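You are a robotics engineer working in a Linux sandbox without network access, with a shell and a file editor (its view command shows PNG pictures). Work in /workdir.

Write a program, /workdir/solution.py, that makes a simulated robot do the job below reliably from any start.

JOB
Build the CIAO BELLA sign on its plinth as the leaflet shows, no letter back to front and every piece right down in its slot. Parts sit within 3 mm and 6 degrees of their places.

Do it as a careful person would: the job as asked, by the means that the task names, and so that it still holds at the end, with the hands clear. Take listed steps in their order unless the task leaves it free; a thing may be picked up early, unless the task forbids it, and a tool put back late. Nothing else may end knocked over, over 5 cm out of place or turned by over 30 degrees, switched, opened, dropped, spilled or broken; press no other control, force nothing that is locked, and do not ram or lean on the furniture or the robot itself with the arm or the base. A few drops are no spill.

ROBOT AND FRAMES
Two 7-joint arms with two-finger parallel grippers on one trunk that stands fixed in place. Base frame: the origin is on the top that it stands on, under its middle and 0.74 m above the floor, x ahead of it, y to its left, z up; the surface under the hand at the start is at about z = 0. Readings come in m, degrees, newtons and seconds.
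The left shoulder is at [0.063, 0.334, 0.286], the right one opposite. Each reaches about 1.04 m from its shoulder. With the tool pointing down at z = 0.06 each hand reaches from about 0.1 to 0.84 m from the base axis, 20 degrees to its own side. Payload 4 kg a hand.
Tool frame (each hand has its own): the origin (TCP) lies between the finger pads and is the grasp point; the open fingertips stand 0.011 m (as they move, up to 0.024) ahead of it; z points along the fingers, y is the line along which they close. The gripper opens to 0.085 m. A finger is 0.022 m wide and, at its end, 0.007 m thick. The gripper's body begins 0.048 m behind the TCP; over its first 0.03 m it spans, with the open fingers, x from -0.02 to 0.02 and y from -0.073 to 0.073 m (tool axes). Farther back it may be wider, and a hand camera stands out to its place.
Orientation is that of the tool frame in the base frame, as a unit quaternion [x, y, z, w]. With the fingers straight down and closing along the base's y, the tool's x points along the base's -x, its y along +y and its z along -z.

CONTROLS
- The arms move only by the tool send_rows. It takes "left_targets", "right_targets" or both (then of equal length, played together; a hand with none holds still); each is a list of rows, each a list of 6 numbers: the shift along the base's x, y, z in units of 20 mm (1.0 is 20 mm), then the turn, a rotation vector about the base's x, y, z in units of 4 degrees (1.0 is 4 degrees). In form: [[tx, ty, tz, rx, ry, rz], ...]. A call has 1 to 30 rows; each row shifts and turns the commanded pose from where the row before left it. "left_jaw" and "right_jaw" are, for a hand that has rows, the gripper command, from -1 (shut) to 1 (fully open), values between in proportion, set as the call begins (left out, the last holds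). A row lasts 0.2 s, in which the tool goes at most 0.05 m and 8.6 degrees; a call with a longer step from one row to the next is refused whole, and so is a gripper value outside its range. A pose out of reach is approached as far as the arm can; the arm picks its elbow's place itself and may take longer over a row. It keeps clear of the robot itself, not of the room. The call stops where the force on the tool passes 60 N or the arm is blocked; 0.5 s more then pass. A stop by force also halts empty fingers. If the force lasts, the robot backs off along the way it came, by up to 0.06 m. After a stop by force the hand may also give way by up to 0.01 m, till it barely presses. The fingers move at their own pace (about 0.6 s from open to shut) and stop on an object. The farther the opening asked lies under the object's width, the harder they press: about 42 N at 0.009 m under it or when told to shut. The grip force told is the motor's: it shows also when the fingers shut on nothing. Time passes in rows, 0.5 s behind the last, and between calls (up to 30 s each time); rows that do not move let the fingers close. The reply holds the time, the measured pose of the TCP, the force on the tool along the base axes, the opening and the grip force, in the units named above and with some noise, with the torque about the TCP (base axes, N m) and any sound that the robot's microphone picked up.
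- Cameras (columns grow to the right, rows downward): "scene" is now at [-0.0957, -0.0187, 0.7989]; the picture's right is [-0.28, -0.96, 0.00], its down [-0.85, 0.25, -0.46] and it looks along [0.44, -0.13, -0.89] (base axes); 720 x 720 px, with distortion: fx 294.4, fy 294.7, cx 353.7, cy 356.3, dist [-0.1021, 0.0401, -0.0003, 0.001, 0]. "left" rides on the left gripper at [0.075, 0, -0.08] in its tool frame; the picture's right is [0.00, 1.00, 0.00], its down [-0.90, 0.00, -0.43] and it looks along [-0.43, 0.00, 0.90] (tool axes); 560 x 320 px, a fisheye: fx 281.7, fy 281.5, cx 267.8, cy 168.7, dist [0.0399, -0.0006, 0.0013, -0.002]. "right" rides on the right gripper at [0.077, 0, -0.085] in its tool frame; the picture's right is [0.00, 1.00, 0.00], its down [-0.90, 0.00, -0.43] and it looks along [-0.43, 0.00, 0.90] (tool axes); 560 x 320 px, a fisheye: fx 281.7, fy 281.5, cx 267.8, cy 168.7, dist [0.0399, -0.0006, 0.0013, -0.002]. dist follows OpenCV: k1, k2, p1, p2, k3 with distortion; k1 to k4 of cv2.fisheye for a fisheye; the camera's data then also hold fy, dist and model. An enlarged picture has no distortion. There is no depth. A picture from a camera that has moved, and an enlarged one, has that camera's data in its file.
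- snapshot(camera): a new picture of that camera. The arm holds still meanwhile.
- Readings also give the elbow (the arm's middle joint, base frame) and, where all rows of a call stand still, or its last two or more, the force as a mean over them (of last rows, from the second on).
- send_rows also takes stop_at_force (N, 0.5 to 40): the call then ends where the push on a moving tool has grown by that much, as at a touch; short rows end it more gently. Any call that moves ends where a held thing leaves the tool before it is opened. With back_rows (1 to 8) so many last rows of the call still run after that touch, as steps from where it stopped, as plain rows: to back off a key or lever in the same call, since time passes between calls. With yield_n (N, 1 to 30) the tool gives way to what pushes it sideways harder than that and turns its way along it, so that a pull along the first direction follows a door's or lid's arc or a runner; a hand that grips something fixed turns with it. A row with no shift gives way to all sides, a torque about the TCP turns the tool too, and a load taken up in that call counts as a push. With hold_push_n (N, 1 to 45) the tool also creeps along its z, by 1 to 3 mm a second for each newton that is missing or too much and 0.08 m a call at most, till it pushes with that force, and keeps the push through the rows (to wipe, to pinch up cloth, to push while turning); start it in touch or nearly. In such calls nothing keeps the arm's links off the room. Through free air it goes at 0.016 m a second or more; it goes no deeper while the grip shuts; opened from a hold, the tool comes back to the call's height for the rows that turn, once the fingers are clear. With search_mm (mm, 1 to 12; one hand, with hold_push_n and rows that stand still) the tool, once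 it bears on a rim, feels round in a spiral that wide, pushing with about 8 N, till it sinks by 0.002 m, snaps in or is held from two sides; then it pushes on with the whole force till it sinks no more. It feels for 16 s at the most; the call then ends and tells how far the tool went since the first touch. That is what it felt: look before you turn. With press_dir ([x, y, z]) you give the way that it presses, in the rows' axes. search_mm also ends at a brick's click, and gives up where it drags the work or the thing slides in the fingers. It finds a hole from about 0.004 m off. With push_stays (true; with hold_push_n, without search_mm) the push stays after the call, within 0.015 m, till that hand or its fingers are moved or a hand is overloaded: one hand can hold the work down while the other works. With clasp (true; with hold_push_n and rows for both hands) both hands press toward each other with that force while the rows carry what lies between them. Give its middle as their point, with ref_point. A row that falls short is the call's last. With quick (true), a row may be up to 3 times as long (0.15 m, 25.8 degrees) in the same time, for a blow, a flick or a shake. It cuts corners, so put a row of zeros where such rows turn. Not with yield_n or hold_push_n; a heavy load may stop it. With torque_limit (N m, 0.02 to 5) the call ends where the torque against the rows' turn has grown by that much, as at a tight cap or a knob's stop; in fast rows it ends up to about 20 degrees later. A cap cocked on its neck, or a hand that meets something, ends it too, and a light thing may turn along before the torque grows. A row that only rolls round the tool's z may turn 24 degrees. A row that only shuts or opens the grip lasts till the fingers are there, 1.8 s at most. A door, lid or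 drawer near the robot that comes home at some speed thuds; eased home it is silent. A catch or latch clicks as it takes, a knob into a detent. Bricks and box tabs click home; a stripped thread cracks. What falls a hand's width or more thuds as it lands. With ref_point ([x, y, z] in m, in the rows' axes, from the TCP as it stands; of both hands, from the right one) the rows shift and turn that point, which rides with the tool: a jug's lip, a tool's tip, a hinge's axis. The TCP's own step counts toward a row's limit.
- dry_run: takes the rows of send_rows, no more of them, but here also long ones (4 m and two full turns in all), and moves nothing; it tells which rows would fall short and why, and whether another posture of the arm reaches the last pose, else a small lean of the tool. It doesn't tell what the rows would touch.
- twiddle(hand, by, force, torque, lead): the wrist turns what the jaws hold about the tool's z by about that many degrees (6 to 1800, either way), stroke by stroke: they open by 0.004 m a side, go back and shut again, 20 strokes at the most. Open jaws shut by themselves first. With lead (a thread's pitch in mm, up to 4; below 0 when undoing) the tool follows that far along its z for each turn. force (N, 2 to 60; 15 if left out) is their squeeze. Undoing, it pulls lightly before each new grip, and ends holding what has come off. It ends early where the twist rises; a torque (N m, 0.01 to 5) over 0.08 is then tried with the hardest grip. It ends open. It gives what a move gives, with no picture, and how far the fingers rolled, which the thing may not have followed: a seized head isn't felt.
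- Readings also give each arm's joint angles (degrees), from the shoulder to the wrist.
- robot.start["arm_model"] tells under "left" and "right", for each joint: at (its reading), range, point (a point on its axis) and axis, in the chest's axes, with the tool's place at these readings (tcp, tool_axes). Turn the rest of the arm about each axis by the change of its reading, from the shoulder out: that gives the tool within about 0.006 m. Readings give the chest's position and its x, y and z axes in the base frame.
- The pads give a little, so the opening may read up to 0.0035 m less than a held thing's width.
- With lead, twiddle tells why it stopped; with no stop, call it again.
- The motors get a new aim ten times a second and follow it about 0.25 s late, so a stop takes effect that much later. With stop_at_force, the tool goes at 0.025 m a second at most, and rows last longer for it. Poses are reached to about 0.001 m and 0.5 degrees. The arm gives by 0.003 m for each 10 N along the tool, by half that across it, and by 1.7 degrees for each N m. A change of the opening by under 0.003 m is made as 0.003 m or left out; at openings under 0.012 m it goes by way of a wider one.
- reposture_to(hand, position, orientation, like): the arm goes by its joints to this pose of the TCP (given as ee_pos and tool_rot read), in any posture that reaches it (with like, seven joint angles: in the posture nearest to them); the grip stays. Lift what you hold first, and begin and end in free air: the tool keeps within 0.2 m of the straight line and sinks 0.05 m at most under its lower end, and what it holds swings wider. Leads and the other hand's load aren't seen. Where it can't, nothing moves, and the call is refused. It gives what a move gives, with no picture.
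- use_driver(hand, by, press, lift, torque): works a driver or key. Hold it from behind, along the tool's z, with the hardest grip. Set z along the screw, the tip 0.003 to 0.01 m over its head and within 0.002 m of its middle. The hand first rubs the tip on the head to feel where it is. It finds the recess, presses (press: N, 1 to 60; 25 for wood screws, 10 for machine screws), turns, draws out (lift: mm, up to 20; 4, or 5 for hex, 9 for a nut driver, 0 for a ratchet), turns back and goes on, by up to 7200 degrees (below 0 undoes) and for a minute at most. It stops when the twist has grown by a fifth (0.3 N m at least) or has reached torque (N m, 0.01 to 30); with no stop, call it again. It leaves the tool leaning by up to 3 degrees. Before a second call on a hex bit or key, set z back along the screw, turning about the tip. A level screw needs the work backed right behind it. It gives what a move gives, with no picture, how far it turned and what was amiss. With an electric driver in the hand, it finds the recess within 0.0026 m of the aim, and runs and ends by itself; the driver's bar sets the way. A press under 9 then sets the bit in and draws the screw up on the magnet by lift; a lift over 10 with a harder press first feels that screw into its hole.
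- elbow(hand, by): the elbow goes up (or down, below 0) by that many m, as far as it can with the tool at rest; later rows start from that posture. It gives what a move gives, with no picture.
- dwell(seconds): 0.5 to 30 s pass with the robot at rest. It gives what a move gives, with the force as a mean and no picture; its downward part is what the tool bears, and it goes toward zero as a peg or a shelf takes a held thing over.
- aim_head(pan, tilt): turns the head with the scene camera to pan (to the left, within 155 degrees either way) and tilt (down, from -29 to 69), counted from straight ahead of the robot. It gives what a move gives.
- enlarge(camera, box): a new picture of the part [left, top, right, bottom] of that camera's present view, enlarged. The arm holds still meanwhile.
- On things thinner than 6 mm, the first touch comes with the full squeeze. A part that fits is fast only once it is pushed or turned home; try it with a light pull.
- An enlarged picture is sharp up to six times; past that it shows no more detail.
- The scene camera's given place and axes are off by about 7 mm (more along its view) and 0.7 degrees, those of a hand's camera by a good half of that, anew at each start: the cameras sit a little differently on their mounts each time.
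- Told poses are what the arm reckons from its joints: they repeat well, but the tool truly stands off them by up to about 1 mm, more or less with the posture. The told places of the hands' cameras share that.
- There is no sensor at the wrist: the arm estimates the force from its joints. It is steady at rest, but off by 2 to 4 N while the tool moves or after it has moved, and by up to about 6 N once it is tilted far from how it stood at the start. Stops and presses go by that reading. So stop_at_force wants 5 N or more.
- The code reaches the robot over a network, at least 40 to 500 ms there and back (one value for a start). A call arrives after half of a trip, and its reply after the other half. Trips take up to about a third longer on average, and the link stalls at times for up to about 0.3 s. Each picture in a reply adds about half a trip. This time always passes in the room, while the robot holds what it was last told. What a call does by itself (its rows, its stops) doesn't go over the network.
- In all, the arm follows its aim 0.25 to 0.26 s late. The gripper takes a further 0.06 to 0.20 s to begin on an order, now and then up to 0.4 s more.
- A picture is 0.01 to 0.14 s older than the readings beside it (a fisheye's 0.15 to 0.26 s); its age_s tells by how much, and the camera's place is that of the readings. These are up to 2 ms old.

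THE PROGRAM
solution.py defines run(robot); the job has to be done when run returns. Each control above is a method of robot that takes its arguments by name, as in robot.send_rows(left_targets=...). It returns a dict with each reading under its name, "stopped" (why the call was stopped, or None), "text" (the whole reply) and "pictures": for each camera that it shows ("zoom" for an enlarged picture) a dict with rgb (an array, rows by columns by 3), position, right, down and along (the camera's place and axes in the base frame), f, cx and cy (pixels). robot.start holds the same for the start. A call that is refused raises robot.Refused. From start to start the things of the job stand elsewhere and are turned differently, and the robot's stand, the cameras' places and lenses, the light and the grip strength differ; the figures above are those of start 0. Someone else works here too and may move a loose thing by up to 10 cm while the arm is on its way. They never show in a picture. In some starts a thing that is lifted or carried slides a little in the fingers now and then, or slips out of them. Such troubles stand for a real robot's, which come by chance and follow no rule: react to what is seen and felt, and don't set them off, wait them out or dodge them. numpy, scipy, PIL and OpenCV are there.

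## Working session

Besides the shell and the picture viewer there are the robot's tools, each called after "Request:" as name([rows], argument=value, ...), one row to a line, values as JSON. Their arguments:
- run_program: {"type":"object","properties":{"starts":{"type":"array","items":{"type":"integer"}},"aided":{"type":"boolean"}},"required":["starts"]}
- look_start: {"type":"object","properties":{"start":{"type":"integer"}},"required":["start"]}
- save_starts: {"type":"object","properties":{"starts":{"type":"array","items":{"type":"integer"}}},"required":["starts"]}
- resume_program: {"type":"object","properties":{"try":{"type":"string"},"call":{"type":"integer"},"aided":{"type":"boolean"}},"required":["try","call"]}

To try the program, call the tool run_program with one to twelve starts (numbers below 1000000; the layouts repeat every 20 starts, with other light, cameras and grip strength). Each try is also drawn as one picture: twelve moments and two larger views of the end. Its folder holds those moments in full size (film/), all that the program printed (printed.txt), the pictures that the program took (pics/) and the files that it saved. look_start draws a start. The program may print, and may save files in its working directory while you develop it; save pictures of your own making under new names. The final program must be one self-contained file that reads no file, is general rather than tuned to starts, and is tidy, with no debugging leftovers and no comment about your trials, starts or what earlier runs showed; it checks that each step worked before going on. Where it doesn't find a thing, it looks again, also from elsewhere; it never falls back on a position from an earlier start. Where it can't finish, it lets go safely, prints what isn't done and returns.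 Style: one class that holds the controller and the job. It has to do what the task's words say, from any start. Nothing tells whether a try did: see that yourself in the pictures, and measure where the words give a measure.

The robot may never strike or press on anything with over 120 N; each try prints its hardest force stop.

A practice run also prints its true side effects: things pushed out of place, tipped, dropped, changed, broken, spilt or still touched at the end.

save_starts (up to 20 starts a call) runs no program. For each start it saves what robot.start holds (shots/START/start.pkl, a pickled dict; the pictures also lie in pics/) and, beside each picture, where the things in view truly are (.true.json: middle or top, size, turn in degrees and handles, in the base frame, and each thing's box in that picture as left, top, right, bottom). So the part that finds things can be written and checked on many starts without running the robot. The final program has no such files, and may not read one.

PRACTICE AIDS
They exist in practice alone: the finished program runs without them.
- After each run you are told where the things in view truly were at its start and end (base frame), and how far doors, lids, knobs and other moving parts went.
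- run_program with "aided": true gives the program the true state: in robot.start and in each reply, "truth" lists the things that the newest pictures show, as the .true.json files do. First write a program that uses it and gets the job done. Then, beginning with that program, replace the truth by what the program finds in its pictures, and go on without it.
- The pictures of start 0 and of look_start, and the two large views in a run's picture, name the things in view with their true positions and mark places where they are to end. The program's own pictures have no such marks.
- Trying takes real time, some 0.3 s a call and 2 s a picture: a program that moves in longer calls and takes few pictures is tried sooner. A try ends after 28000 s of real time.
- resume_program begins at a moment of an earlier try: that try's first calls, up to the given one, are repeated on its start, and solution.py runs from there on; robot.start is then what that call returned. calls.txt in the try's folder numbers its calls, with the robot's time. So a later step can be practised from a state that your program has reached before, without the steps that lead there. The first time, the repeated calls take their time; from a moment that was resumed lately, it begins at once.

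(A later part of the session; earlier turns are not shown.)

```bash
cd /workdir && cat src/b_motion.py
```

```text
class SignBuilder:
    """The controller of the two arms and the job that they do."""

    def __init__(self, robot):
        self.robot = robot
        self.troubles = (RuntimeError, ValueError, cv2.error, robot.Refused)  # that end a step
        self.state = dict(robot.start)
        self.lens = dict(robot.start["pictures"])
        self.aim = {hand: self.tool(hand) for hand in HANDS}
        self.arms = {hand: self.arm_geometry(hand) for hand in HANDS}
        self.camera_mount = {hand: inv(self.tool(hand)) @ told_pose(self.lens[hand])
                             for hand in HANDS}
        self.camera_error = {hand: estimate(IDENTITY, error((4, 4, 9), 0.45)) for hand in HANDS}
        self.camera_error["scene"] = estimate(IDENTITY, error((7, 7, 14), 0.7))
        self.models = {shape: piece_model(*drawing) for shape, drawing in drawings().items()}
        self.skins = {}
        self.chance = np.random.default_rng(0)
        self.pan = None  # where the head was last turned to
        self.wide = None  # the latest picture of the whole table
        self.table = self.plinth = self.leaflet = None
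        self.holders, self.pieces = [], []
        self.held = None  # the piece in a hand, with that hand, its grasp and its true grip
        self.lost_at = NO_POINTS  # where a piece was last missed

    # The arms.

    def tool(self, hand):
        rotation = Rotation.from_quat(self.state[f"{hand}_tool_rot"]).as_matrix()
        return frame(self.state[f"{hand}_ee_pos"], rotation)

    def joints(self, hand):
        return np.array(self.state[f"{hand}_joint angles"])

    def opening(self, hand):
        return self.state[f"{hand}_gripper_width"]

    def arm_geometry(self, hand):
        model = self.state["arm_model"][hand]
        points = np.array(model["point"])
        shoulder = np.add(self.state["chest position"], (*points[0, :2], points[1, 2]))
        return SimpleNamespace(shoulder=shoulder, side=-np.sign(model["axis"][0][2]),
                               upper=norm(points[3] - points[1]), fore=norm(points[5] - points[3]),
                               wrist=norm(model["tcp"] - points[5]))

    def forward(self, hand, joints):
        """The tool's pose at these joint angles, and the shoulder, elbow and wrist."""
        arm = self.arms[hand]
        q = joints * (-arm.side, 1, arm.side, 1, arm.side, 1, arm.side)
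        elbow = shift(*arm.shoulder) @ turn("z", q[0]) @ turn("y", q[1]) @ shift(z=arm.upper)
        wrist = elbow @ turn("z", q[2]) @ turn("y", q[3]) @ shift(z=arm.fore)
        tool = wrist @ turn("z", q[4]) @ turn("y", q[5]) @ turn("z", q[6] + 180)
        return tool @ shift(z=arm.wrist), np.array([arm.shoulder, elbow[:3, 3], wrist[:3, 3]])

    def posture(self, hand, pose, near=None):
        """The joint angles for a pose with the elbow straight up. With `near` they are unwrapped
        toward those angles; without, None stands for a pose that is not well within reach."""
        arm = self.arms[hand]
        reach = pose[:3, 3] - arm.wrist * pose[:3, 2] - arm.shoulder
        cos = (reach @ reach - arm.upper ** 2 - arm.fore ** 2) / (2 * arm.upper * arm.fore)
        bend = np.arccos(np.clip(cos, -1, 1))
        pitch = (np.arctan2(norm(reach[:2]), reach[2])
                 - np.arctan2(arm.fore * np.sin(bend), arm.upper + arm.fore * np.cos(bend)))
        swing, pitch, bend = np.degrees([np.arctan2(reach[1], reach[0]), pitch, bend])
        rest = turn("y", -pitch - bend) @ turn("z", -swing) @ pose @ turn("z", 180)
        twist, roll = np.degrees(np.arctan2((rest[1, 2], rest[2, 1]), (rest[0, 2], -rest[2, 0])))
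        joints = np.array([-arm.side * swing, pitch, 0, bend,
                           arm.side * twist, lean(rest), arm.side * roll])
        if near is not None:
            joints[6] += 360 * round((near[4] + near[6] - joints[4] - joints[6]) / 360)
            return joints
        return joints if np.all((JOINT_LOW <= joints) & (joints <= JOINT_HIGH)) else None

    def resting(self, hand):
        """The posture in which an arm waits: high and turned out of the other's way."""
        return np.array([-65, 0, 0, 98, 0, 82, np.clip(self.joints(hand)[6], -100, 100)])

    # What is in the way.

    def arm_solids(self, hand, joints):
        tool, points = self.forward(hand, joints)
        links = [rod(a, b, LINK_RADIUS) for a, b in pairwise([*points, moved(tool, (0, 0, -0.19))])]
        swing = shift(*points[0]) @ turn("z", -self.arms[hand].side * joints[0])
        return links + [box(swing, (-0.046, -0.075, -0.09), (0.046, 0.075, 0.05))]

    def trunk_solids(self):
        bases = [rod(arm.shoulder * (1, 1, 0), arm.shoulder, LINK_RADIUS)
                 for arm in self.arms.values()]
        return bases + [rod((0, 0, 0), (0, 0, 0.09), 0.048),
                        rod((-0.01, 0, 0.1), (-0.1, 0, 0.66), 0.022),
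                        box(IDENTITY, (-0.06, -0.03, 0.05), (0.075, 0.03, 0.14))]

    def thing_solids(self, pieces=()):
        """The plinth, the leaflet and the given pieces."""
        solids = [solid for piece in pieces for solid in placed(piece.pose, piece.model.solids)]
        if self.plinth:
            solids += placed(self.plinth.pose, self.plinth.model.solids)
        if self.leaflet is not None:
            sheet = self.leaflet @ turn("x", -LEAFLET_LEAN)
            solids.append(box(sheet, (-LEAFLET_HALF - 0.005, -0.005, 0),
                              (LEAFLET_HALF + 0.005, 0.008, LEAFLET_LENGTH + 0.005)))
        return solids

    def holder_solids(self):
        return [box(pose, (*np.negative(HOLDER_HALF), 0), (*HOLDER_HALF, HOLDER_TOP))
                for pose in self.holders]

    def others(self, piece):
        return [other for other in self.pieces if other is not piece]

    def obstacles(self, hand, piece=None, other_resting=True):
        """All that a hand has to keep clear of, but for a piece that it works on. Till the table
        has been seen, that is whatever is lower than the leaflet."""
        room = [box(IDENTITY, (-2, -2, -1), (2, 2, 0 if self.table else LEAFLET_LENGTH))]
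        if self.table:
            room += [box(IDENTITY, (self.table.far, -2, 0), (2, 2, 2)),
                     box(IDENTITY, (-2, -2, 0), (2, self.table.right - 0.1, 0.28))]
        other = HANDS[hand == "left"]
        joints = self.resting(other) if other_resting else self.joints(other)
        robot = self.trunk_solids() + self.arm_solids(other, joints) + [
            box(self.forward(other, joints)[0], (-0.053, -0.074, -0.17), (0.097, 0.074, 0.025))]
        return stacked(room + self.holder_solids() + self.thing_solids(self.others(piece))
                       + [(pose, half, radius + 0.008) for pose, half, radius in robot])

    def clearance(self, hand, pose, opening, obstacles, load=NO_POINTS):
        """The least gap that the hand, its arm and a load (points in the tool frame) leave."""
        key = round(opening, 3)
        if key not in self.skins:
            self.skins[key] = skin(hand_solids(key), 0.011)
        points = moved(pose, np.vstack([self.skins[key], load]))
        shoulder, elbow, wrist = self.forward(hand, self.posture(hand, pose, np.zeros(7)))[1]
        links = np.vstack([np.linspace(moved(pose, (0, 0, -0.19)), wrist, 4),
                           np.linspace(wrist, elbow, 8)])
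        upper_arm = unit(elbow - shoulder)
        along = np.maximum((points - shoulder) @ upper_arm, 0)
        own = norm(points - shoulder - along[:, None] * upper_arm, axis=1)
        return min(least_gap(obstacles, points), own.min() - LINK_RADIUS - 0.012,
                   distances(obstacles, links).min() - LINK_RADIUS)

    # Finding a way.

    def sweep(self, hand, start, end, straight):
        """Poses between two postures, eased at both ends: the tool turns as the joints would
        turn it, and goes either straight or as the joints would take it."""
        shares = np.linspace(0, 1, 41)
        first, last = (self.forward(hand, joints)[0][:3, 3] for joints in (start, end))

        def at(share):
            pose = self.forward(hand, start + share * (end - start))[0]
            return frame(first + share * (last - first), pose[:3, :3]) if straight else pose

        steps = [apart(a, b) for a, b in pairwise(map(at, shares))]
        rows = np.r_[0, np.cumsum([max(d / 0.042, a / 7.8, 1e-6) for d, a in steps])]
        pace = np.r_[0.5, np.ones(int(rows[-1])), 0.5]
        return list(map(at, np.interp(np.cumsum(pace) / pace.sum() * rows[-1], rows, shares)))

    def paths(self, hand, start, joints, goal):
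        """Ways that an arm can take from a pose and its joint angles to a posture: the direct
        one, then ever higher ones, then such as first make for the open."""
        end, shoulder = self.forward(hand, goal)[0], self.arms[hand].shoulder
        for inward, height in product((0, 0.1, 0.25), (0, 0.18, 0.21, 0.24, 0.27, 0.31, 0.35, 0.4)):
            rise, fall = (way_out(pose, height, inward, shoulder) for pose in (start, end))
            first, last = self.posture(hand, rise[-1], joints), self.posture(hand, fall[-1], goal)
            if (not 0 < height < min(start[2, 3], end[2, 3]) and first[3] > 5
                    and all(self.posture(hand, pose) is not None for pose in fall[1:])):
                across = self.sweep(hand, first, last, True)
                if all(8 < q[3] < 142 and q[5] > 10 and abs(q[0]) < 150
                       for q in (self.posture(hand, pose, goal) for pose in across)):
                    yield rise[1:] + across + fall[:-1][::-1]
                yield rise[1:] + self.sweep(hand, first, last, False) + fall[:-1][::-1]

    def route(self, hand, start, joints, goal, *body):
        """The lowest way that keeps a good gap, or failing that a narrow one, or None. The gap
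        may shrink further toward tight ends. The body is what `clearance` takes."""
        ends = [(self.clearance(hand, pose, *body), pose[:3, 3])
                for pose in (start, self.forward(hand, goal)[0])]

        def is_clear(pose, margin):
            wanted = [gap - 0.002 + 0.1 * norm(pose[:3, 3] - end) for gap, end in ends]
            return self.clearance(hand, pose, *body) >= min(margin, *wanted)

        for margin in (0.018, 0.006):
            for path in self.paths(hand, start, joints, goal):
                if all(is_clear(blend(a, b, 0.5), margin) and is_clear(b, margin)
                       for a, b in pairwise([start] + path)):
                    return path
        return None

    # Moving.

    def in_reach(self, hand, path):
        """Asks the robot whether it can follow a path from where the hand is."""
        kept = np.linspace(0, len(path) - 1, min(len(path), 30)).round().astype(int)
        rows = to_rows([self.aim[hand]] + [path[i] for i in kept])
        return "fall short" not in self.robot.dry_run(**{f"{hand}_targets": rows})["text"]

    def note(self, hand, reply):
        """Takes in the readings after a move, and notices when a held piece has gone."""
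        self.state.update(reply)
        self.aim[hand] = self.tool(hand)
        piece = self.held
        if piece and piece.hand == hand:
            piece.pose = self.tool(hand) @ piece.grip
            if ("left the tool" in (reply["stopped"] or "")
                    or self.opening(hand) < piece.grasp.width / 3):
                self.held = None
                self.lose(piece, "slipped out of the fingers")

    def follow(self, hand, path, opening=None, **options):
        """Takes the tool through poses. Returns why it stopped, or None."""
        if opening is not None:
            options[f"{hand}_jaw"] = 2 * min(opening / FULL_OPENING, 1) - 1
        for first in range(0, len(path), 30):
            part = path[first:first + 30]
            options[f"{hand}_targets"] = to_rows([self.aim[hand]] + part)
            reply = self.robot.send_rows(**options)
            self.note(hand, reply)
            if reply["stopped"]:
                return reply["stopped"]
            if "hold_push_n" not in options and apart(part[-1], self.tool(hand))[0] < 0.004:
                self.aim[hand] = blend(part[-1], self.tool(hand), 0.3)
        return None

    def slide(self, hand, pose, stride=0.03, **options):
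        return self.follow(hand, line(self.aim[hand], pose, stride), **options)

    def stay(self, hand, opening=None, **options):
        """Lets the fingers move, or the tool press, while it goes nowhere."""
        self.follow(hand, [self.aim[hand]] * 3, opening, **options)

    def reposture(self, hand, goal):
        pose = self.forward(hand, goal)[0]
        try:
            reply = self.robot.reposture_to(
                hand=hand, position=pose[:3, 3].tolist(), like=goal.tolist(),
                orientation=Rotation.from_matrix(pose[:3, :3]).as_quat().tolist())
        except self.robot.Refused:
            return False
        self.note(hand, reply)
        return not reply["stopped"]

    def travel(self, hand, goal, opening=None):
        """Takes an arm clear of everything to a posture. Returns whether it got there."""
        piece = self.held
        load = moved(piece.grip, piece.model.skin) if piece and piece.hand == hand else NO_POINTS
        path = self.route(hand, self.aim[hand], self.joints(hand), goal,
                          opening or self.opening(hand),
                          self.obstacles(hand, piece, other_resting=False), load)
        if path is None:
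            return False
        if not self.in_reach(hand, path):
            upright = self.posture(hand, self.aim[hand])
            if upright is None or not (self.reposture(hand, upright) and self.in_reach(hand, path)):
                return False
        if self.follow(hand, path, opening):
            return False
        twisted = abs(self.joints(hand)[2]) > 30 or abs(self.joints(hand)[6]) > 168
        if twisted and not self.reposture(hand, goal):
            sag = self.forward(hand, goal)[1][1, 2] - self.state[f"{hand}_elbow"][2]
            if sag > 0.05:
                self.note(hand, self.robot.elbow(hand=hand, by=sag))
        return apart(self.tool(hand), path[-1])[0] < 0.005

    def rest(self, hand):
        """Takes an arm to where it waits. Returns whether it is there."""
        goal = self.resting(hand)
        there = apart(self.tool(hand), self.forward(hand, goal)[0])[0] < 0.03
        return there or self.travel(hand, goal)

    def send(self, hand, goal, opening=None):
        """Takes one arm to a posture after the other has made room."""
        return self.rest(HANDS[hand == "left"]) and self.travel(hand, goal, opening)
```

```bash
cd /workdir && sed -n 228,375p src/a_geom.py
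```

```text
def distances(stack, points):
    """How far each point is from each solid, below zero inside."""
    beyond = np.abs(within(stack, points)) - stack.half[..., None]
    outside = np.sqrt(np.sum(np.maximum(beyond, 0) ** 2, axis=1))
    return outside + np.minimum(beyond.max(axis=1), 0) - stack.radius[:, None]


def least_gap(stack, points):
    """The least distance of points from solids, told up to 0.03 m."""
    middle = points.mean(axis=0)
    near = distances(stack, middle[None])[:, 0] < norm(points - middle, axis=1).max() + 0.03
    return distances(subset(stack, near), points).min(initial=0.03)


def hidden(solids, points, eye):
    """Which points have a solid between themselves and the eye."""
    stack = stacked(solids)
    start = within(stack, points)
    ray = within(stack, eye[None]) - start + 1e-12
    half = (stack.half + stack.radius[:, None])[..., None]
    a, b = (-half - start) / ray, (half - start) / ray
    enter, leave = np.minimum(a, b).max(axis=1), np.maximum(a, b).min(axis=1)
    return ((enter < leave) & (leave > 0) & (enter < 1)).any(axis=0)


def skin(solids, spacing):
    """Points on the faces of boxes."""
    points = []
    for pose, half, _ in solids:
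        axes = [np.linspace(-1, 1, int(np.ceil(2 * h / spacing)) + 1) for h in half]
        grid = np.array(list(product(*axes)))
        points.append(moved(pose, grid[np.abs(grid).max(axis=1) == 1] * half))
    return np.vstack(points)


# The gripper and its grasps.

def fingertip(opening):
    """How far the fingertips stand ahead of the TCP."""
    return np.sqrt(0.057 ** 2 - (opening / 2 - 0.005) ** 2) - 0.032


def finger_solids(opening):
    """Both fingers with their linkage, in the tool frame."""
    pad, tip = opening / 2, fingertip(opening)
    hinge, knuckle = (pad + 0.0075, tip - 0.044), (pad + 0.0255, tip - 0.051)
    links = ((hinge, (0.0127, -0.076), 0.02), (hinge, knuckle, 0.0135),
             (knuckle, (0.06, -0.061 - 0.3 * opening), 0.0135))
    finger = [box(IDENTITY, (-PAD_HALF, pad, tip - 0.0375), (PAD_HALF, pad + 0.007, tip)),
              box(IDENTITY, (-0.008, pad + 0.007, tip - 0.042), (0.008, pad + 0.0125, tip - 0.006))]
    for (y0, z0), (y1, z1), width in links:
        along = shift(0, y0, z0) @ turn("x", np.degrees(np.arctan2(z1 - z0, y1 - y0)))
        length = np.hypot(y1 - y0, z1 - z0)
        finger.append(box(along, (-width, -0.005, -0.006), (width, length + 0.005, 0.006)))
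    return finger + placed(turn("z", 180), finger)


def hand_solids(opening):
    """The gripper in the tool frame; its last five solids are the wrist and the cameras."""
    return finger_solids(opening) + [
        box(IDENTITY, (-0.015, -0.02, -0.065), (0.015, 0.02, -0.047)),
        box(IDENTITY, (-0.015, -0.04, -0.1), (0.015, 0.04, -0.065)),
        box(IDENTITY, (-0.036, -0.036, -0.17), (0.036, 0.036, -0.095)),
        box(IDENTITY, (-0.053, -0.016, -0.12), (-0.03, 0.016, -0.08)),
        box(IDENTITY, (0.036, -0.045, -0.167), (0.077, 0.045, -0.127)),
        box(IDENTITY, (0.036, -0.008, -0.122), (0.07, 0.008, -0.1)),
        box(shift(0.081, 0, -0.098) @ turn("y", -25), (-0.014, -0.016, -0.013),
            (0.014, 0.016, 0.011)),
    ]


def both_ways(pose, width, cost):
    """The two grasps at a tool pose in a piece's frame, with the camera on either side."""
    return [SimpleNamespace(pose=pose @ turn("z", flip), width=width, cost=cost)
            for flip in (0, 180)]


def face_grasps(pinch):
    """Grasps of the two faces of a piece from above: those that suit a slot."""
    for tilt in (0, 12, -12, 22, -22, 32, -32, 42, -42, 52, -52):
        pose = shift(*pinch) @ turn("y", tilt) @ turn("x", 180) @ shift(z=-PINCH)
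        yield from both_ways(pose, THICKNESS, abs(tilt) / (30 if tilt > 0 else 20))


def foot_grasps():
    """Grasps of a foot by its ends or its faces, with which a fallen piece can be righted."""
    length, thickness, height = FOOT
    for side, tilt in product((-1, 1), (35, 45, 55)):
        corner = shift(0, -side * 0.004, height) @ turn("x", 180 - side * tilt)
        pose = corner @ shift(0, -side * PAD_HALF, -fingertip(length)) @ turn("z", 90)
        yield from both_ways(pose, length, 2 + abs(tilt - 45) / 30)
    for end, tilt in product((-1, 1), (40, 55, 90, 135, 180)):
        pose = shift(end * 0.013, 0, 0.007) @ turn("y", end * tilt) @ turn("x", 180)
        yield from both_ways(pose @ shift(z=-PINCH), thickness, 2.5)


def rim_grasps(rim):
    """Grasps of a lying piece from straight above, wherever its rim has two opposite spots."""
    for angle in range(0, 180, 15):
        along, _, aside = moved(turn("y", -angle), rim).T
        for offset in np.arange(aside.min() - 0.007, aside.max() + 0.008, 0.005):
            pad, lane = (np.abs(aside - offset) < PAD_HALF + margin for margin in (0, 0.0025))
            low, high = along[pad].min(), along[pad].max()
            a, b = (aside[pad & (np.abs(along - end) < 0.4 * MM)] for end in (low, high))
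            overlap = min(a.max(), b.max()) - max(a.min(), b.min())
            if (overlap > -0.08 * (high - low) and np.ptp(along[lane]) < high - low + 0.003 < 0.07
                    and max(np.abs(a - offset).min(), np.abs(b - offset).min()) < 0.008):
                for side in (-1, 1):
                    pose = (turn("y", angle) @ shift((low + high) / 2, 0, offset)
                            @ turn("x", side * 90) @ turn("z", 90)
                            @ shift(z=0.004 - fingertip(high - low)))
                    yield from both_ways(pose, high - low, 2 + 3 * ramp(overlap, 0.004, -0.002))


def touches(piece):
    """Grasps of no width: the tips of the shut fingers on the top of a piece."""
    hull = moved(piece.pose, piece.model.hull)
    top = hull[hull[:, 2] > hull[:, 2].max() - 0.002].mean(axis=0)
    for side, (tilt, roll, aside) in product(range(0, 360, 30), TOUCHES):
        tips = shift(*top) @ turn("z", side) @ shift(aside) @ turn("y", tilt) @ turn("z", roll)
        tool = tips @ turn("x", 180) @ shift(z=-fingertip(0))
        yield from both_ways(inv(piece.pose) @ tool, 0, tilt / 25 + aside)


# The shapes of the kit.

def arc(x, z, rx, rz, start, end):
    angles = np.radians(np.linspace(start, end, int(abs(end - start) / 15) + 2))
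    return list(zip(x + rx * np.cos(angles), z + rz * np.sin(angles)))


def mirrored(outline):
    return [(-x, z) for x, z in reversed(outline)]


def drawings():
    """The faces of the pieces in mm over the foot: their parts as (half thickness, outline,
    holes), whether they read the same from behind, and where the fingers take them."""
    half_a = [(9, 11.4), (11.8, 0), (23.3, 0), (7.7, 58)]
    half_i = [(13, 0), (13, 11), (5.5, 11), (5.5, 47), (13, 47), (13, 58)]
    half_lemon = ([(7, 0)] + arc(0, 18, 21, 17, -70.5, -13) + [(24.3, 16.1), (26, 18), (24.3, 19.9)]
                  + arc(0, 18, 21, 17, 13, 84))
    leaf = [(9.8, 33), (14.5, 37.3), (17.8, 43.2), (18.8, 50.6), (11.6, 48.9), (5.8, 45),
            (2, 39.8), (0.7, 34.9)]
    bowls = arc(2.5, 18, 18, 18, -90, 48) + arc(1.2, 41.5, 16.5, 16.5, -33, 90)
    return {
        "A": ([(8, half_a + mirrored(half_a), [(-5.6, 23), (0, 45), (5.6, 23)])], True, (0, 38)),
        "B": ([(8, [(-19.5, 58), (-19.5, 0)] + bowls,
```

```bash
cd /workdir && cat src/c_vision.py
```

```text
    # Pictures.

    def look(self, camera, points=None):
        """An undistorted picture that just takes in some points, or all that a camera sees."""
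        lens = self.lens[camera]
        size = np.array(lens["rgb"].shape[1::-1])
        middle = half = size / 2
        if points is not None:
            pixels = self.raw_pixels(camera, points)
            half = np.minimum(max(np.ptp(pixels, axis=0).max(), size[0] / 6), size) / 2
            middle = np.clip((pixels.min(axis=0) + pixels.max(axis=0)) / 2, half, size - half)
        corners = [int(value) for value in (*middle - half, *middle + half)]
        picture = self.robot.enlarge(camera=camera, box=corners)["pictures"]["zoom"]
        if camera == "scene":
            lens = lens | {key: picture[key] for key in ("position", "right", "down", "along")}
            self.lens[camera] = lens
        rgb = cv2.GaussianBlur(picture["rgb"].astype(np.float32), (0, 0), 0.8)
        return SimpleNamespace(
            camera=camera, told=told_pose(picture), error=estimate(IDENTITY, error(0.5, 0.1)),
            f=picture["f"], centre=np.array([picture["cx"], picture["cy"]]), rgb=rgb,
            grey=grown((rgb.min(axis=2) > 0.7 * rgb.max(axis=2) - 6).astype(np.uint8), 1),
            solids=self.robot_solids(camera))

    def turn_head(self, pan):
        """Aims the scene camera down at the table, and takes a picture to learn where it is."""
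        if pan != self.pan:
            self.robot.aim_head(pan=pan, tilt=HEAD_TILT)
            self.pan = pan
            self.look("scene")

    def raw_pixels(self, camera, points):
        """About where a camera's own, distorted picture shows some points."""
        lens = self.lens[camera]
        told = self.tool(camera) @ self.camera_mount[camera] if camera in HANDS else told_pose(lens)
        local = moved(inv(told @ self.camera_error[camera].pose), points)
        angle = np.arctan2(norm(local[:, :2], axis=1, keepdims=True), local[:, 2:]).clip(0, 1.1)
        off_axis = angle if lens["model"] == "fisheye" else np.tan(angle)
        off_axis *= 1 + lens["dist"][0] * off_axis ** 2 + lens["dist"][1] * off_axis ** 4
        return unit(local[:, :2]) * off_axis * lens["f"] + (lens["cx"], lens["cy"])

    def robot_solids(self, camera):
        """What of the robot may stand in a camera's way."""
        solids = self.trunk_solids()
        for hand in HANDS:
            gripper = hand_solids(self.opening(hand))[:-5 if hand == camera else None]
            solids += self.arm_solids(hand, self.joints(hand)) + placed(self.tool(hand), gripper)
        margin = 0.5 * MM if camera in HANDS else 2.5 * MM
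        return [(pose, half, radius + margin) for pose, half, radius in solids]

    def eye(self, view):
        """The pose of the camera that took a picture, as far as it is known."""
        return view.told @ self.camera_error[view.camera].pose @ view.error.pose

    def project(self, view, points):
        return to_pixels(view, moved(inv(self.eye(view)), points))

    def in_frame(self, view, points):
        pixels = self.project(view, points)
        return np.all((pixels > 3) & (pixels < len(view.rgb) - 4), axis=1)

    def at_height(self, view, pixels, height):
        """The points at a height that pixels show."""
        eye = self.eye(view)
        rays = to_rays(view, pixels) @ eye[:3, :3].T
        return eye[:3, 3] + rays * (height - eye[2, 3]) / np.minimum(rays[..., 2:], -1e-3)

    def in_sight(self, view, points, pieces=()):
        """Which points are in a picture, behind neither the robot, the plinth, the leaflet nor
        one of the given pieces. The robot has no colour, so it is not where the picture has."""
        seen, eye = self.in_frame(view, points), self.eye(view)[:3, 3]
        columns, rows = self.project(view, points).clip(0, len(view.rgb) - 1).round().astype(int).T
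        grey = seen & (view.grey[rows, columns] > 0)
        seen[grey] = ~hidden(view.solids, points[grey], eye)
        things = [(pose, half, -0.001) for pose, half, _ in self.thing_solids(pieces)]
        return seen & ~hidden(things, points, eye) if things else seen

    # Fitting poses to the edges in pictures.

    def visible_edges(self, view, thing, every):
        """The edge points of a thing that a picture should show, and which are on its outline."""
        edges = subset(thing.model.edges, np.s_[::every])
        sight = unit(moved(inv(thing.pose), self.eye(view)[:3, 3]) - edges.point)
        first, second = (dot(normal, sight) > 0 for normal in (edges.first, edges.second))
        keep = (first != second) | (first & edges.crease)
        keep &= np.abs(dot(edges.along, sight)) < 0.96
        if thing.model.relief is not None:
            march = edges.point[:, None] + sight[:, None] * np.arange(1.5, 70, 1.5)[:, None] * MM
            keep &= ~inside(thing.model.relief, march).any(axis=1)
        keep[keep] = self.in_sight(view, moved(thing.pose, edges.point[keep]), self.others(thing))
        return subset(SimpleNamespace(**vars(edges), outline=first != second), keep)

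    def match_edges(self, view, thing, reach, every=1):
        """Seeks every so many edge points of a thing across their edge, within a reach (m). A
        point that is found gets the plane through the camera and the edge as seen."""
        edges = self.visible_edges(view, thing, every)
        if len(edges.point) == 0:
            return SimpleNamespace(point=NO_POINTS, plane=NO_POINTS, found=edges.outline, pixel=0)
        to_camera = inv(self.eye(view)) @ thing.pose
        pixels, ahead, away = (to_pixels(view, moved(to_camera, edges.point + 1e-4 * step))
                               for step in (0, edges.along, edges.away))
        along = unit(ahead - pixels)
        across = along[:, ::-1] * (1, -1)
        across *= np.where(dot(across, away - pixels) < 0, -1, 1)[:, None]
        pixel = np.median(moved(to_camera, edges.point)[:, 2]) / view.f
        stride = max(0.5, reach / pixel / 24)
        margin = int(np.ceil(2 / stride)) + 1
        count = int(max(reach / pixel, 2) / stride) + margin
        track = pixels[:, None] + across[:, None] * np.arange(-count, count + 1)[:, None] * stride
        profiles = sum(sampled(view.rgb, track + side * along[:, None]) for side in (-1.5, 0, 1.5))
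        offset, found = edge_offsets(profiles / 3, margin, thing.colour, edges.outline)
        seen = pixels + across * offset[:, None] * stride
        plane = unit(np.cross(to_rays(view, seen), to_rays(view, seen + along)))
        return SimpleNamespace(point=edges.point, plane=plane, found=found, pixel=pixel)

    def all_matches(self, view, thing, reach):
        """The matched edges of a thing. The pieces in the plinth's slots count as part of it."""
        yield self.match_edges(view, thing, reach)
        if thing is self.plinth:
            for piece in self.seated():
                match = self.match_edges(view, piece, reach, every=5)
                match.point = moved(slot_pose(*piece.slot), match.point)
                yield match

    def edge_equations(self, view, thing, match, free, tolerance):
        """How far matched edge points are off, and how that changes with the free estimates.
        Points that are off by much more than the tolerance count for little."""
        to_camera = inv(self.eye(view)) @ thing.pose
        own, plane = match.point[match.found], match.plane[match.found]
        seen, normal = moved(to_camera, own), plane @ to_camera[:3, :3]
        miss, noise = dot(seen, plane), np.hypot(0.7 * match.pixel, 0.4 * MM)
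        weight = 1 / noise / (1 + (miss / max(tolerance, 0.7 * noise)) ** 2)
        by_thing = np.hstack([normal, np.cross(own, normal)])
        by_camera = -np.hstack([plane, np.cross(seen, plane)])
        slopes = [by_thing * (item is thing)
                  + by_camera * (item is view.error or item is self.camera_error[view.camera])
                  for item in free]
        return np.hstack(slopes) * weight[:, None], miss * weight

    def fit(self, views, things, free, reaches):
        """Corrects the free estimates till the things lie on their edges in the pictures.
        The reaches (mm) say how far the edges are sought, round after round."""
        for reach in np.array(reaches) * MM:
            self.carry_along()
            sightings = [(view, thing, match) for view, thing in product(views, things)
                         for match in self.all_matches(view, thing, reach)]
            for tolerance in reach * np.array([0.8, 0.4, 0.25]):
                strays = [item.weight @ to_twist(inv(item.prior) @ item.pose) for item in free]
                equations = [(block_diag(*(item.weight for item in free)), np.concatenate(strays))]
                equations += [self.edge_equations(*seen, free, tolerance) for seen in sightings]
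                slopes, misses = map(np.concatenate, zip(*equations))
                steps = np.linalg.solve(slopes.T @ slopes, -slopes.T @ misses)
                for item, step in zip(free, steps.reshape(-1, 6)):
                    item.pose = item.pose @ from_twist(step)
        self.carry_along()

    def agreement(self, view, thing):
        """The share of a thing's visible edge points that lie on an edge in a picture."""
        close = []
        for match in self.all_matches(view, thing, 1.2 * MM):
            miss = dot(moved(inv(self.eye(view)) @ thing.pose, match.point), match.plane)
            close.extend(match.found & (np.abs(miss) < 0.5 * MM + 0.5 * match.pixel))
        return sum(close) / max(len(close), 25)

    # Finding the table, the plinth, the leaflet and the holders.

    def from_above(self, view, image, xs, ys, height):
        """An image laid out over the points of a level grid, with NaN where they are hidden."""
        grid = np.stack(np.broadcast_arrays(xs[:, None], ys, height), axis=-1)
        coarse = grid[1::3, 1::3]
        seen = self.in_sight(view, coarse.reshape(-1, 3)).reshape(coarse.shape[:2])
        seen = cv2.resize(seen.astype(np.uint8), grid.shape[1::-1], interpolation=cv2.INTER_NEAREST)
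        return np.where(seen, sampled(image, self.project(view, grid), np.nan), np.nan)

    def best_place(self, view, pairs, low, high, headings, cell, taken=()):
        """The pose on the table, between two corners, at which the first point of each pair looks
        whiter than the second, and the share of pairs for which it does."""
        pad = int(norm(pairs[..., :2], axis=-1).max() / cell) + 2
        counts = (np.subtract(high, low) / cell).astype(int) + 1
        xs, ys = (start + np.arange(-pad, count + pad) * cell for start, count in zip(low, counts))
        whiteness = np.log(view.rgb.min(axis=2) + 10)
        heights = pairs[..., 2].round(4)
        layers = {z: self.from_above(view, whiteness, xs, ys, z + 0.0005)
                  for z in np.unique(heights)}
        places = np.stack(np.broadcast_arrays(xs[pad:-pad, None], ys[pad:-pad], 0), axis=-1)
        vacant = np.all([norm(places - pose[:3, 3], axis=2) > 0.125 for pose in taken], axis=0)
        results = []
        for angle in headings:
            score = np.zeros(counts, np.float32)
            cells = np.rint(moved(turn("z", angle), pairs)[..., :2] / cell).astype(int) + pad
            for pair, levels in zip(cells, heights):
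                white, dark = (layers[z][i:i + counts[0], j:j + counts[1]]
                               for (i, j), z in zip(pair, levels))
                score += cv2.patchNaNs(white - dark, 0).clip(-0.2, 0.4)
            score = cv2.GaussianBlur(score, (0, 0), 0.8) * vacant / 0.4 / len(pairs)
            best = np.unravel_index(np.argmax(score), counts)
            results.append((shift(*places[best]) @ turn("z", angle), score[best]))
        return max(results, key=lambda result: result[1])

    def anywhere(self, view, pairs, headings, cell, taken=()):
        low, high = (0.05, self.table.right + 0.05), (self.table.far - 0.1, self.table.left - 0.05)
        return self.best_place(view, pairs, low, high, headings, cell, taken)

    def find_table(self, view):
        """Finds how far the wooden top reaches ahead and to either side."""
        xs, ys = np.arange(0.1, 1.1, 0.01), np.arange(-1.2, 1.2, 0.01)
        wood = self.from_above(view, colour_share(view.rgb, "wood"), xs, ys, 0.001)

        def first_bare(rows, places):
            bare = np.nansum(rows, axis=1) < 0.15 * np.sum(np.isfinite(rows), axis=1)
            runs = np.flatnonzero(np.convolve(bare, np.ones(4), "valid") == 4)
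            return places[runs[0] if len(runs) else -1]

        left, right = (first_bare(wood[5:50].T[side], ys[side])
                       for side in (np.s_[120:], np.s_[120::-1]))
        far = first_bare(wood[:, (ys > right) & (ys < left)], xs)
        require(far > 0.4 and left - right > 0.6, "the table is not in sight")
        self.table = SimpleNamespace(far=far, left=left, right=right)

    def find_plinth(self, view):
        """Seeks the plinth all over the table. Returns a close picture of it."""
        before, self.plinth = self.plinth, None
        plinth = SimpleNamespace(model=plinth_model(), colour="white")
        pose, score = self.anywhere(view, plinth.model.pairs, np.arange(-136, -43, 2), 0.003)
        self.plinth = plinth if score > 0.3 else before
        require(self.plinth is plinth, "the plinth is not in sight")
        expect(plinth, estimate(pose, error((10, 10, 1), (0.2, 0.2, 3))))
        self.fit([view], [plinth], [plinth], (10, 6, 4))
        close = self.plinth_view()
        self.fit([close], [plinth], [plinth], (6, 4, 3, 2))
        return close

    def plinth_view(self):
        corners = 1.15 * skin(self.plinth.model.solids, 1)
        return self.look("scene", moved(self.plinth.pose, corners))

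    def shows_plinth(self, view):
        """Whether the plinth is about where a picture shows it, which is then shifted to suit."""
        expect(view.error, estimate(IDENTITY, error(2, 0.1)))
        self.fit([view], [self.plinth], [view.error], (4, 3, 2))
        return self.agreement(view, self.plinth) > FAIR_AGREEMENT

    def seat(self, slot):
        return self.plinth.pose @ slot_pose(*slot)

    def seated(self):
        return [piece for piece in self.pieces if piece.slot]

    def carry_along(self):
        """Keeps the pieces that are in their slots with the plinth."""
        for piece in self.seated():
            piece.pose = self.seat(piece.slot)

    def find_leaflet(self, view):
        self.leaflet = None
        pose, score = self.anywhere(view, leaflet_pairs(), np.arange(-130, -49, 2), 0.004)
        self.leaflet = pose if score > 0.15 else None

    def find_holders(self, view):
        """Finds the holders that a picture shows. One that it does not show stays where it was."""
        coloured, found = SimpleNamespace(**vars(view)), []
        coloured.rgb = np.where(view.grey[..., None], np.nan, view.rgb)
        for _ in range(2):
            pose, score = self.anywhere(coloured, holder_pairs(), range(0, 180, 4), 0.004, found)
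            if score > 0.38:
                found.append(pose)
        unseen = [old for old in self.holders if all(apart(old, new)[0] > 0.12 for new in found)]
        self.holders = (found + unseen)[:2]

    def support(self, point):
        """The height of the surface under a point."""
        solids = self.holder_solids() + placed(self.plinth.pose, self.plinth.model.solids)
        return max([0] + [pose[2, 3] + half[2] for pose, half, _ in solids
                          if np.all(np.abs(moved(inv(pose), point)[:2]) < half[:2])])

    # Recognising a piece.

    def window(self, view, spot, colour, pixel, ignore=None):
        """The part of a picture round a spot, at a given size of pixel (m): where it plainly shows
        whether a piece of a colour is there, and where it shows one. Known pieces are left out."""
        size, eye = int(0.18 / pixel), self.eye(view)
        local = moved(inv(eye), spot)
        part = SimpleNamespace(f=local[2] / pixel, centre=size / 2 - local[:2] / pixel, size=size,
                               into=inv(eye))
        rays = to_rays(part, np.stack(np.meshgrid(*[np.arange(size)] * 2), axis=-1))
        rgb = sampled(view.rgb, to_pixels(view, rays))
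        coarse = raised(moved(eye, rays[2::4, 2::4] * local[2]), eye[:3, 3], spot[2])
        seen = self.in_sight(view, coarse.reshape(-1, 3)).reshape(coarse.shape[:2]).astype(np.uint8)
        blocked = 1 - cv2.resize(seen, (size, size), interpolation=cv2.INTER_NEAREST)
        for other in set(PIECE_COLOURS) - {colour}:
            blocked |= grown((colour_share(rgb, other) > 0.5).astype(np.uint8), 1)
        for piece in self.others(ignore):
            if norm(piece.pose[:3, 3] - spot) < 0.25:
                blocked |= grown(silhouette(piece.model, part.into @ piece.pose, part, size), 1)
        part.colour = colour_share(rgb, colour) * (1 - blocked)
        otherwise = ramp(rgb.max(axis=2), *DARK) - colour_share(rgb, colour, gloss=1.35)
        part.open = (part.colour + otherwise * (1 - blocked)).astype(np.float32)
        return part

    def misfit(self, view, piece):
        """The pixels that speak against a piece being where it is thought to be, as a share of
        those that it should cover, and how much of it is in sight."""
        part = self.window(view, middle_of(piece), piece.colour, 0.7 * MM, piece)
        shape = silhouette(piece.model, part.into @ piece.pose, part, part.size)
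        hull = cv2.fillConvexPoly(np.zeros_like(shape), cv2.convexHull(cv2.findNonZero(shape)), 1)
        lacking = np.sum((1 - grown(1 - shape, 1)) * (part.open - part.colour))
        spilt = np.sum((grown(hull, 5) - grown(shape, 1)) * part.colour)
        shown = np.sum(shape * part.open)
        return (lacking + spilt) / (shown + 1), shown / shape.sum()

    def judge(self, views, piece):
        """Notes how much some pictures speak against a piece, and how much of it they show."""
        misfits, shown = np.transpose([self.misfit(view, piece) for view in views])
        doubts = misfits + [0.5 * (1 - self.agreement(view, piece)) for view in views]
        piece.doubt, piece.shown = np.average(doubts, weights=shown + 1e-6), shown.max()

    def refit(self, views, piece, guesses, benefit=0.03):
        """Fits a piece from one guess after another till it clearly suits some pictures, and
        keeps the best fit. The first guess has some benefit of the doubt."""
        results = []
        for guess in guesses:
            expect(piece, guess)
            self.fit(views, [piece], [piece], (6, 4, 3, 2, 1.2))
            self.judge(views, piece)
            results.append((piece.doubt + benefit * bool(results), SimpleNamespace(**vars(piece))))
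            if piece.doubt < CLEAR_DOUBT:
                break
        expect(piece, min(results, key=lambda result: result[0])[1])

    def matches(self, view, spot, kind, stances):
        """Slides silhouettes over the picture round a spot. Yields a score and a pose for each
        stance, which gives a piece's turn and height."""
        colour, shape = kind.split()
        model, border = self.models[shape], 24
        part, pixel = self.window(view, spot, colour, 1.5 * MM), self.project(view, spot)
        for stance in stances:
            middle = moved(stance, model.middle)
            pose = shift(*self.at_height(view, pixel, middle[2]) - middle) @ stance
            drawn = silhouette(model, part.into @ pose, part, part.size)
            drawn = drawn[border:-border, border:-border].astype(np.float32)
            score = (cv2.matchTemplate(part.colour, 2.5 * drawn - grown(drawn, 3) / 2, cv2.TM_CCORR)
                     - cv2.matchTemplate(part.open, drawn, cv2.TM_CCORR))
            _, best, _, place = cv2.minMaxLoc(score)
            there = pixel + (np.array(place) - border) * view.f / part.f
            yield best, shift(*self.at_height(view, there, middle[2]) - middle) @ stance

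    def stances(self, model, spot, attitude):
        """The turns and heights at which a piece may be found at a spot."""
        ground, round_trip = self.support(spot), 180 if model.symmetric else 360
        if attitude == "upright":
            return [shift(z=max(TAB, ground)) @ turn("z", angle)
                    for angle in range(0, round_trip, 15)]
        stances, step = model.stances, 15
        if attitude == "leaning":
            angles, step = product(range(-70, 71, 20), range(0, 360, 20)), 20
            stances = [turn("x", tilt) @ turn("y", roll) for tilt, roll in angles]
        return [rested(model, turn("z", angle) @ stance, ground)
                for stance, angle in product(stances, range(0, round_trip, step))]

    def recognise(self, view, spot, kinds, attitude):
        """The pieces in an attitude that a patch of colour might be, fitted to a picture."""
        starts, spread, handicap = ATTITUDES[attitude]
        candidates = []
        for kind in kinds:
            colour, shape = kind.split()
            model, taken = self.models[shape], []
            matches = self.matches(view, spot, kind, self.stances(model, spot, attitude))
            for score, pose in sorted(matches, key=lambda match: -match[0]):
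                if len(taken) < starts and all(turned(model, pose, other) > 35 for other in taken):
                    taken.append(pose)
                    candidates.append((score, pose, SimpleNamespace(
                        kind=kind, colour=colour, model=model, slot=None, sure=False, views=[])))
        candidates.sort(key=lambda candidate: -candidate[0])
        for score, pose, piece in candidates[:starts + 4]:
            if score > 0.55 * candidates[0][0]:
                self.refit([view], piece, [on_ground(piece.model, pose, error(*spread))])
                piece.doubt += handicap
                yield piece
```

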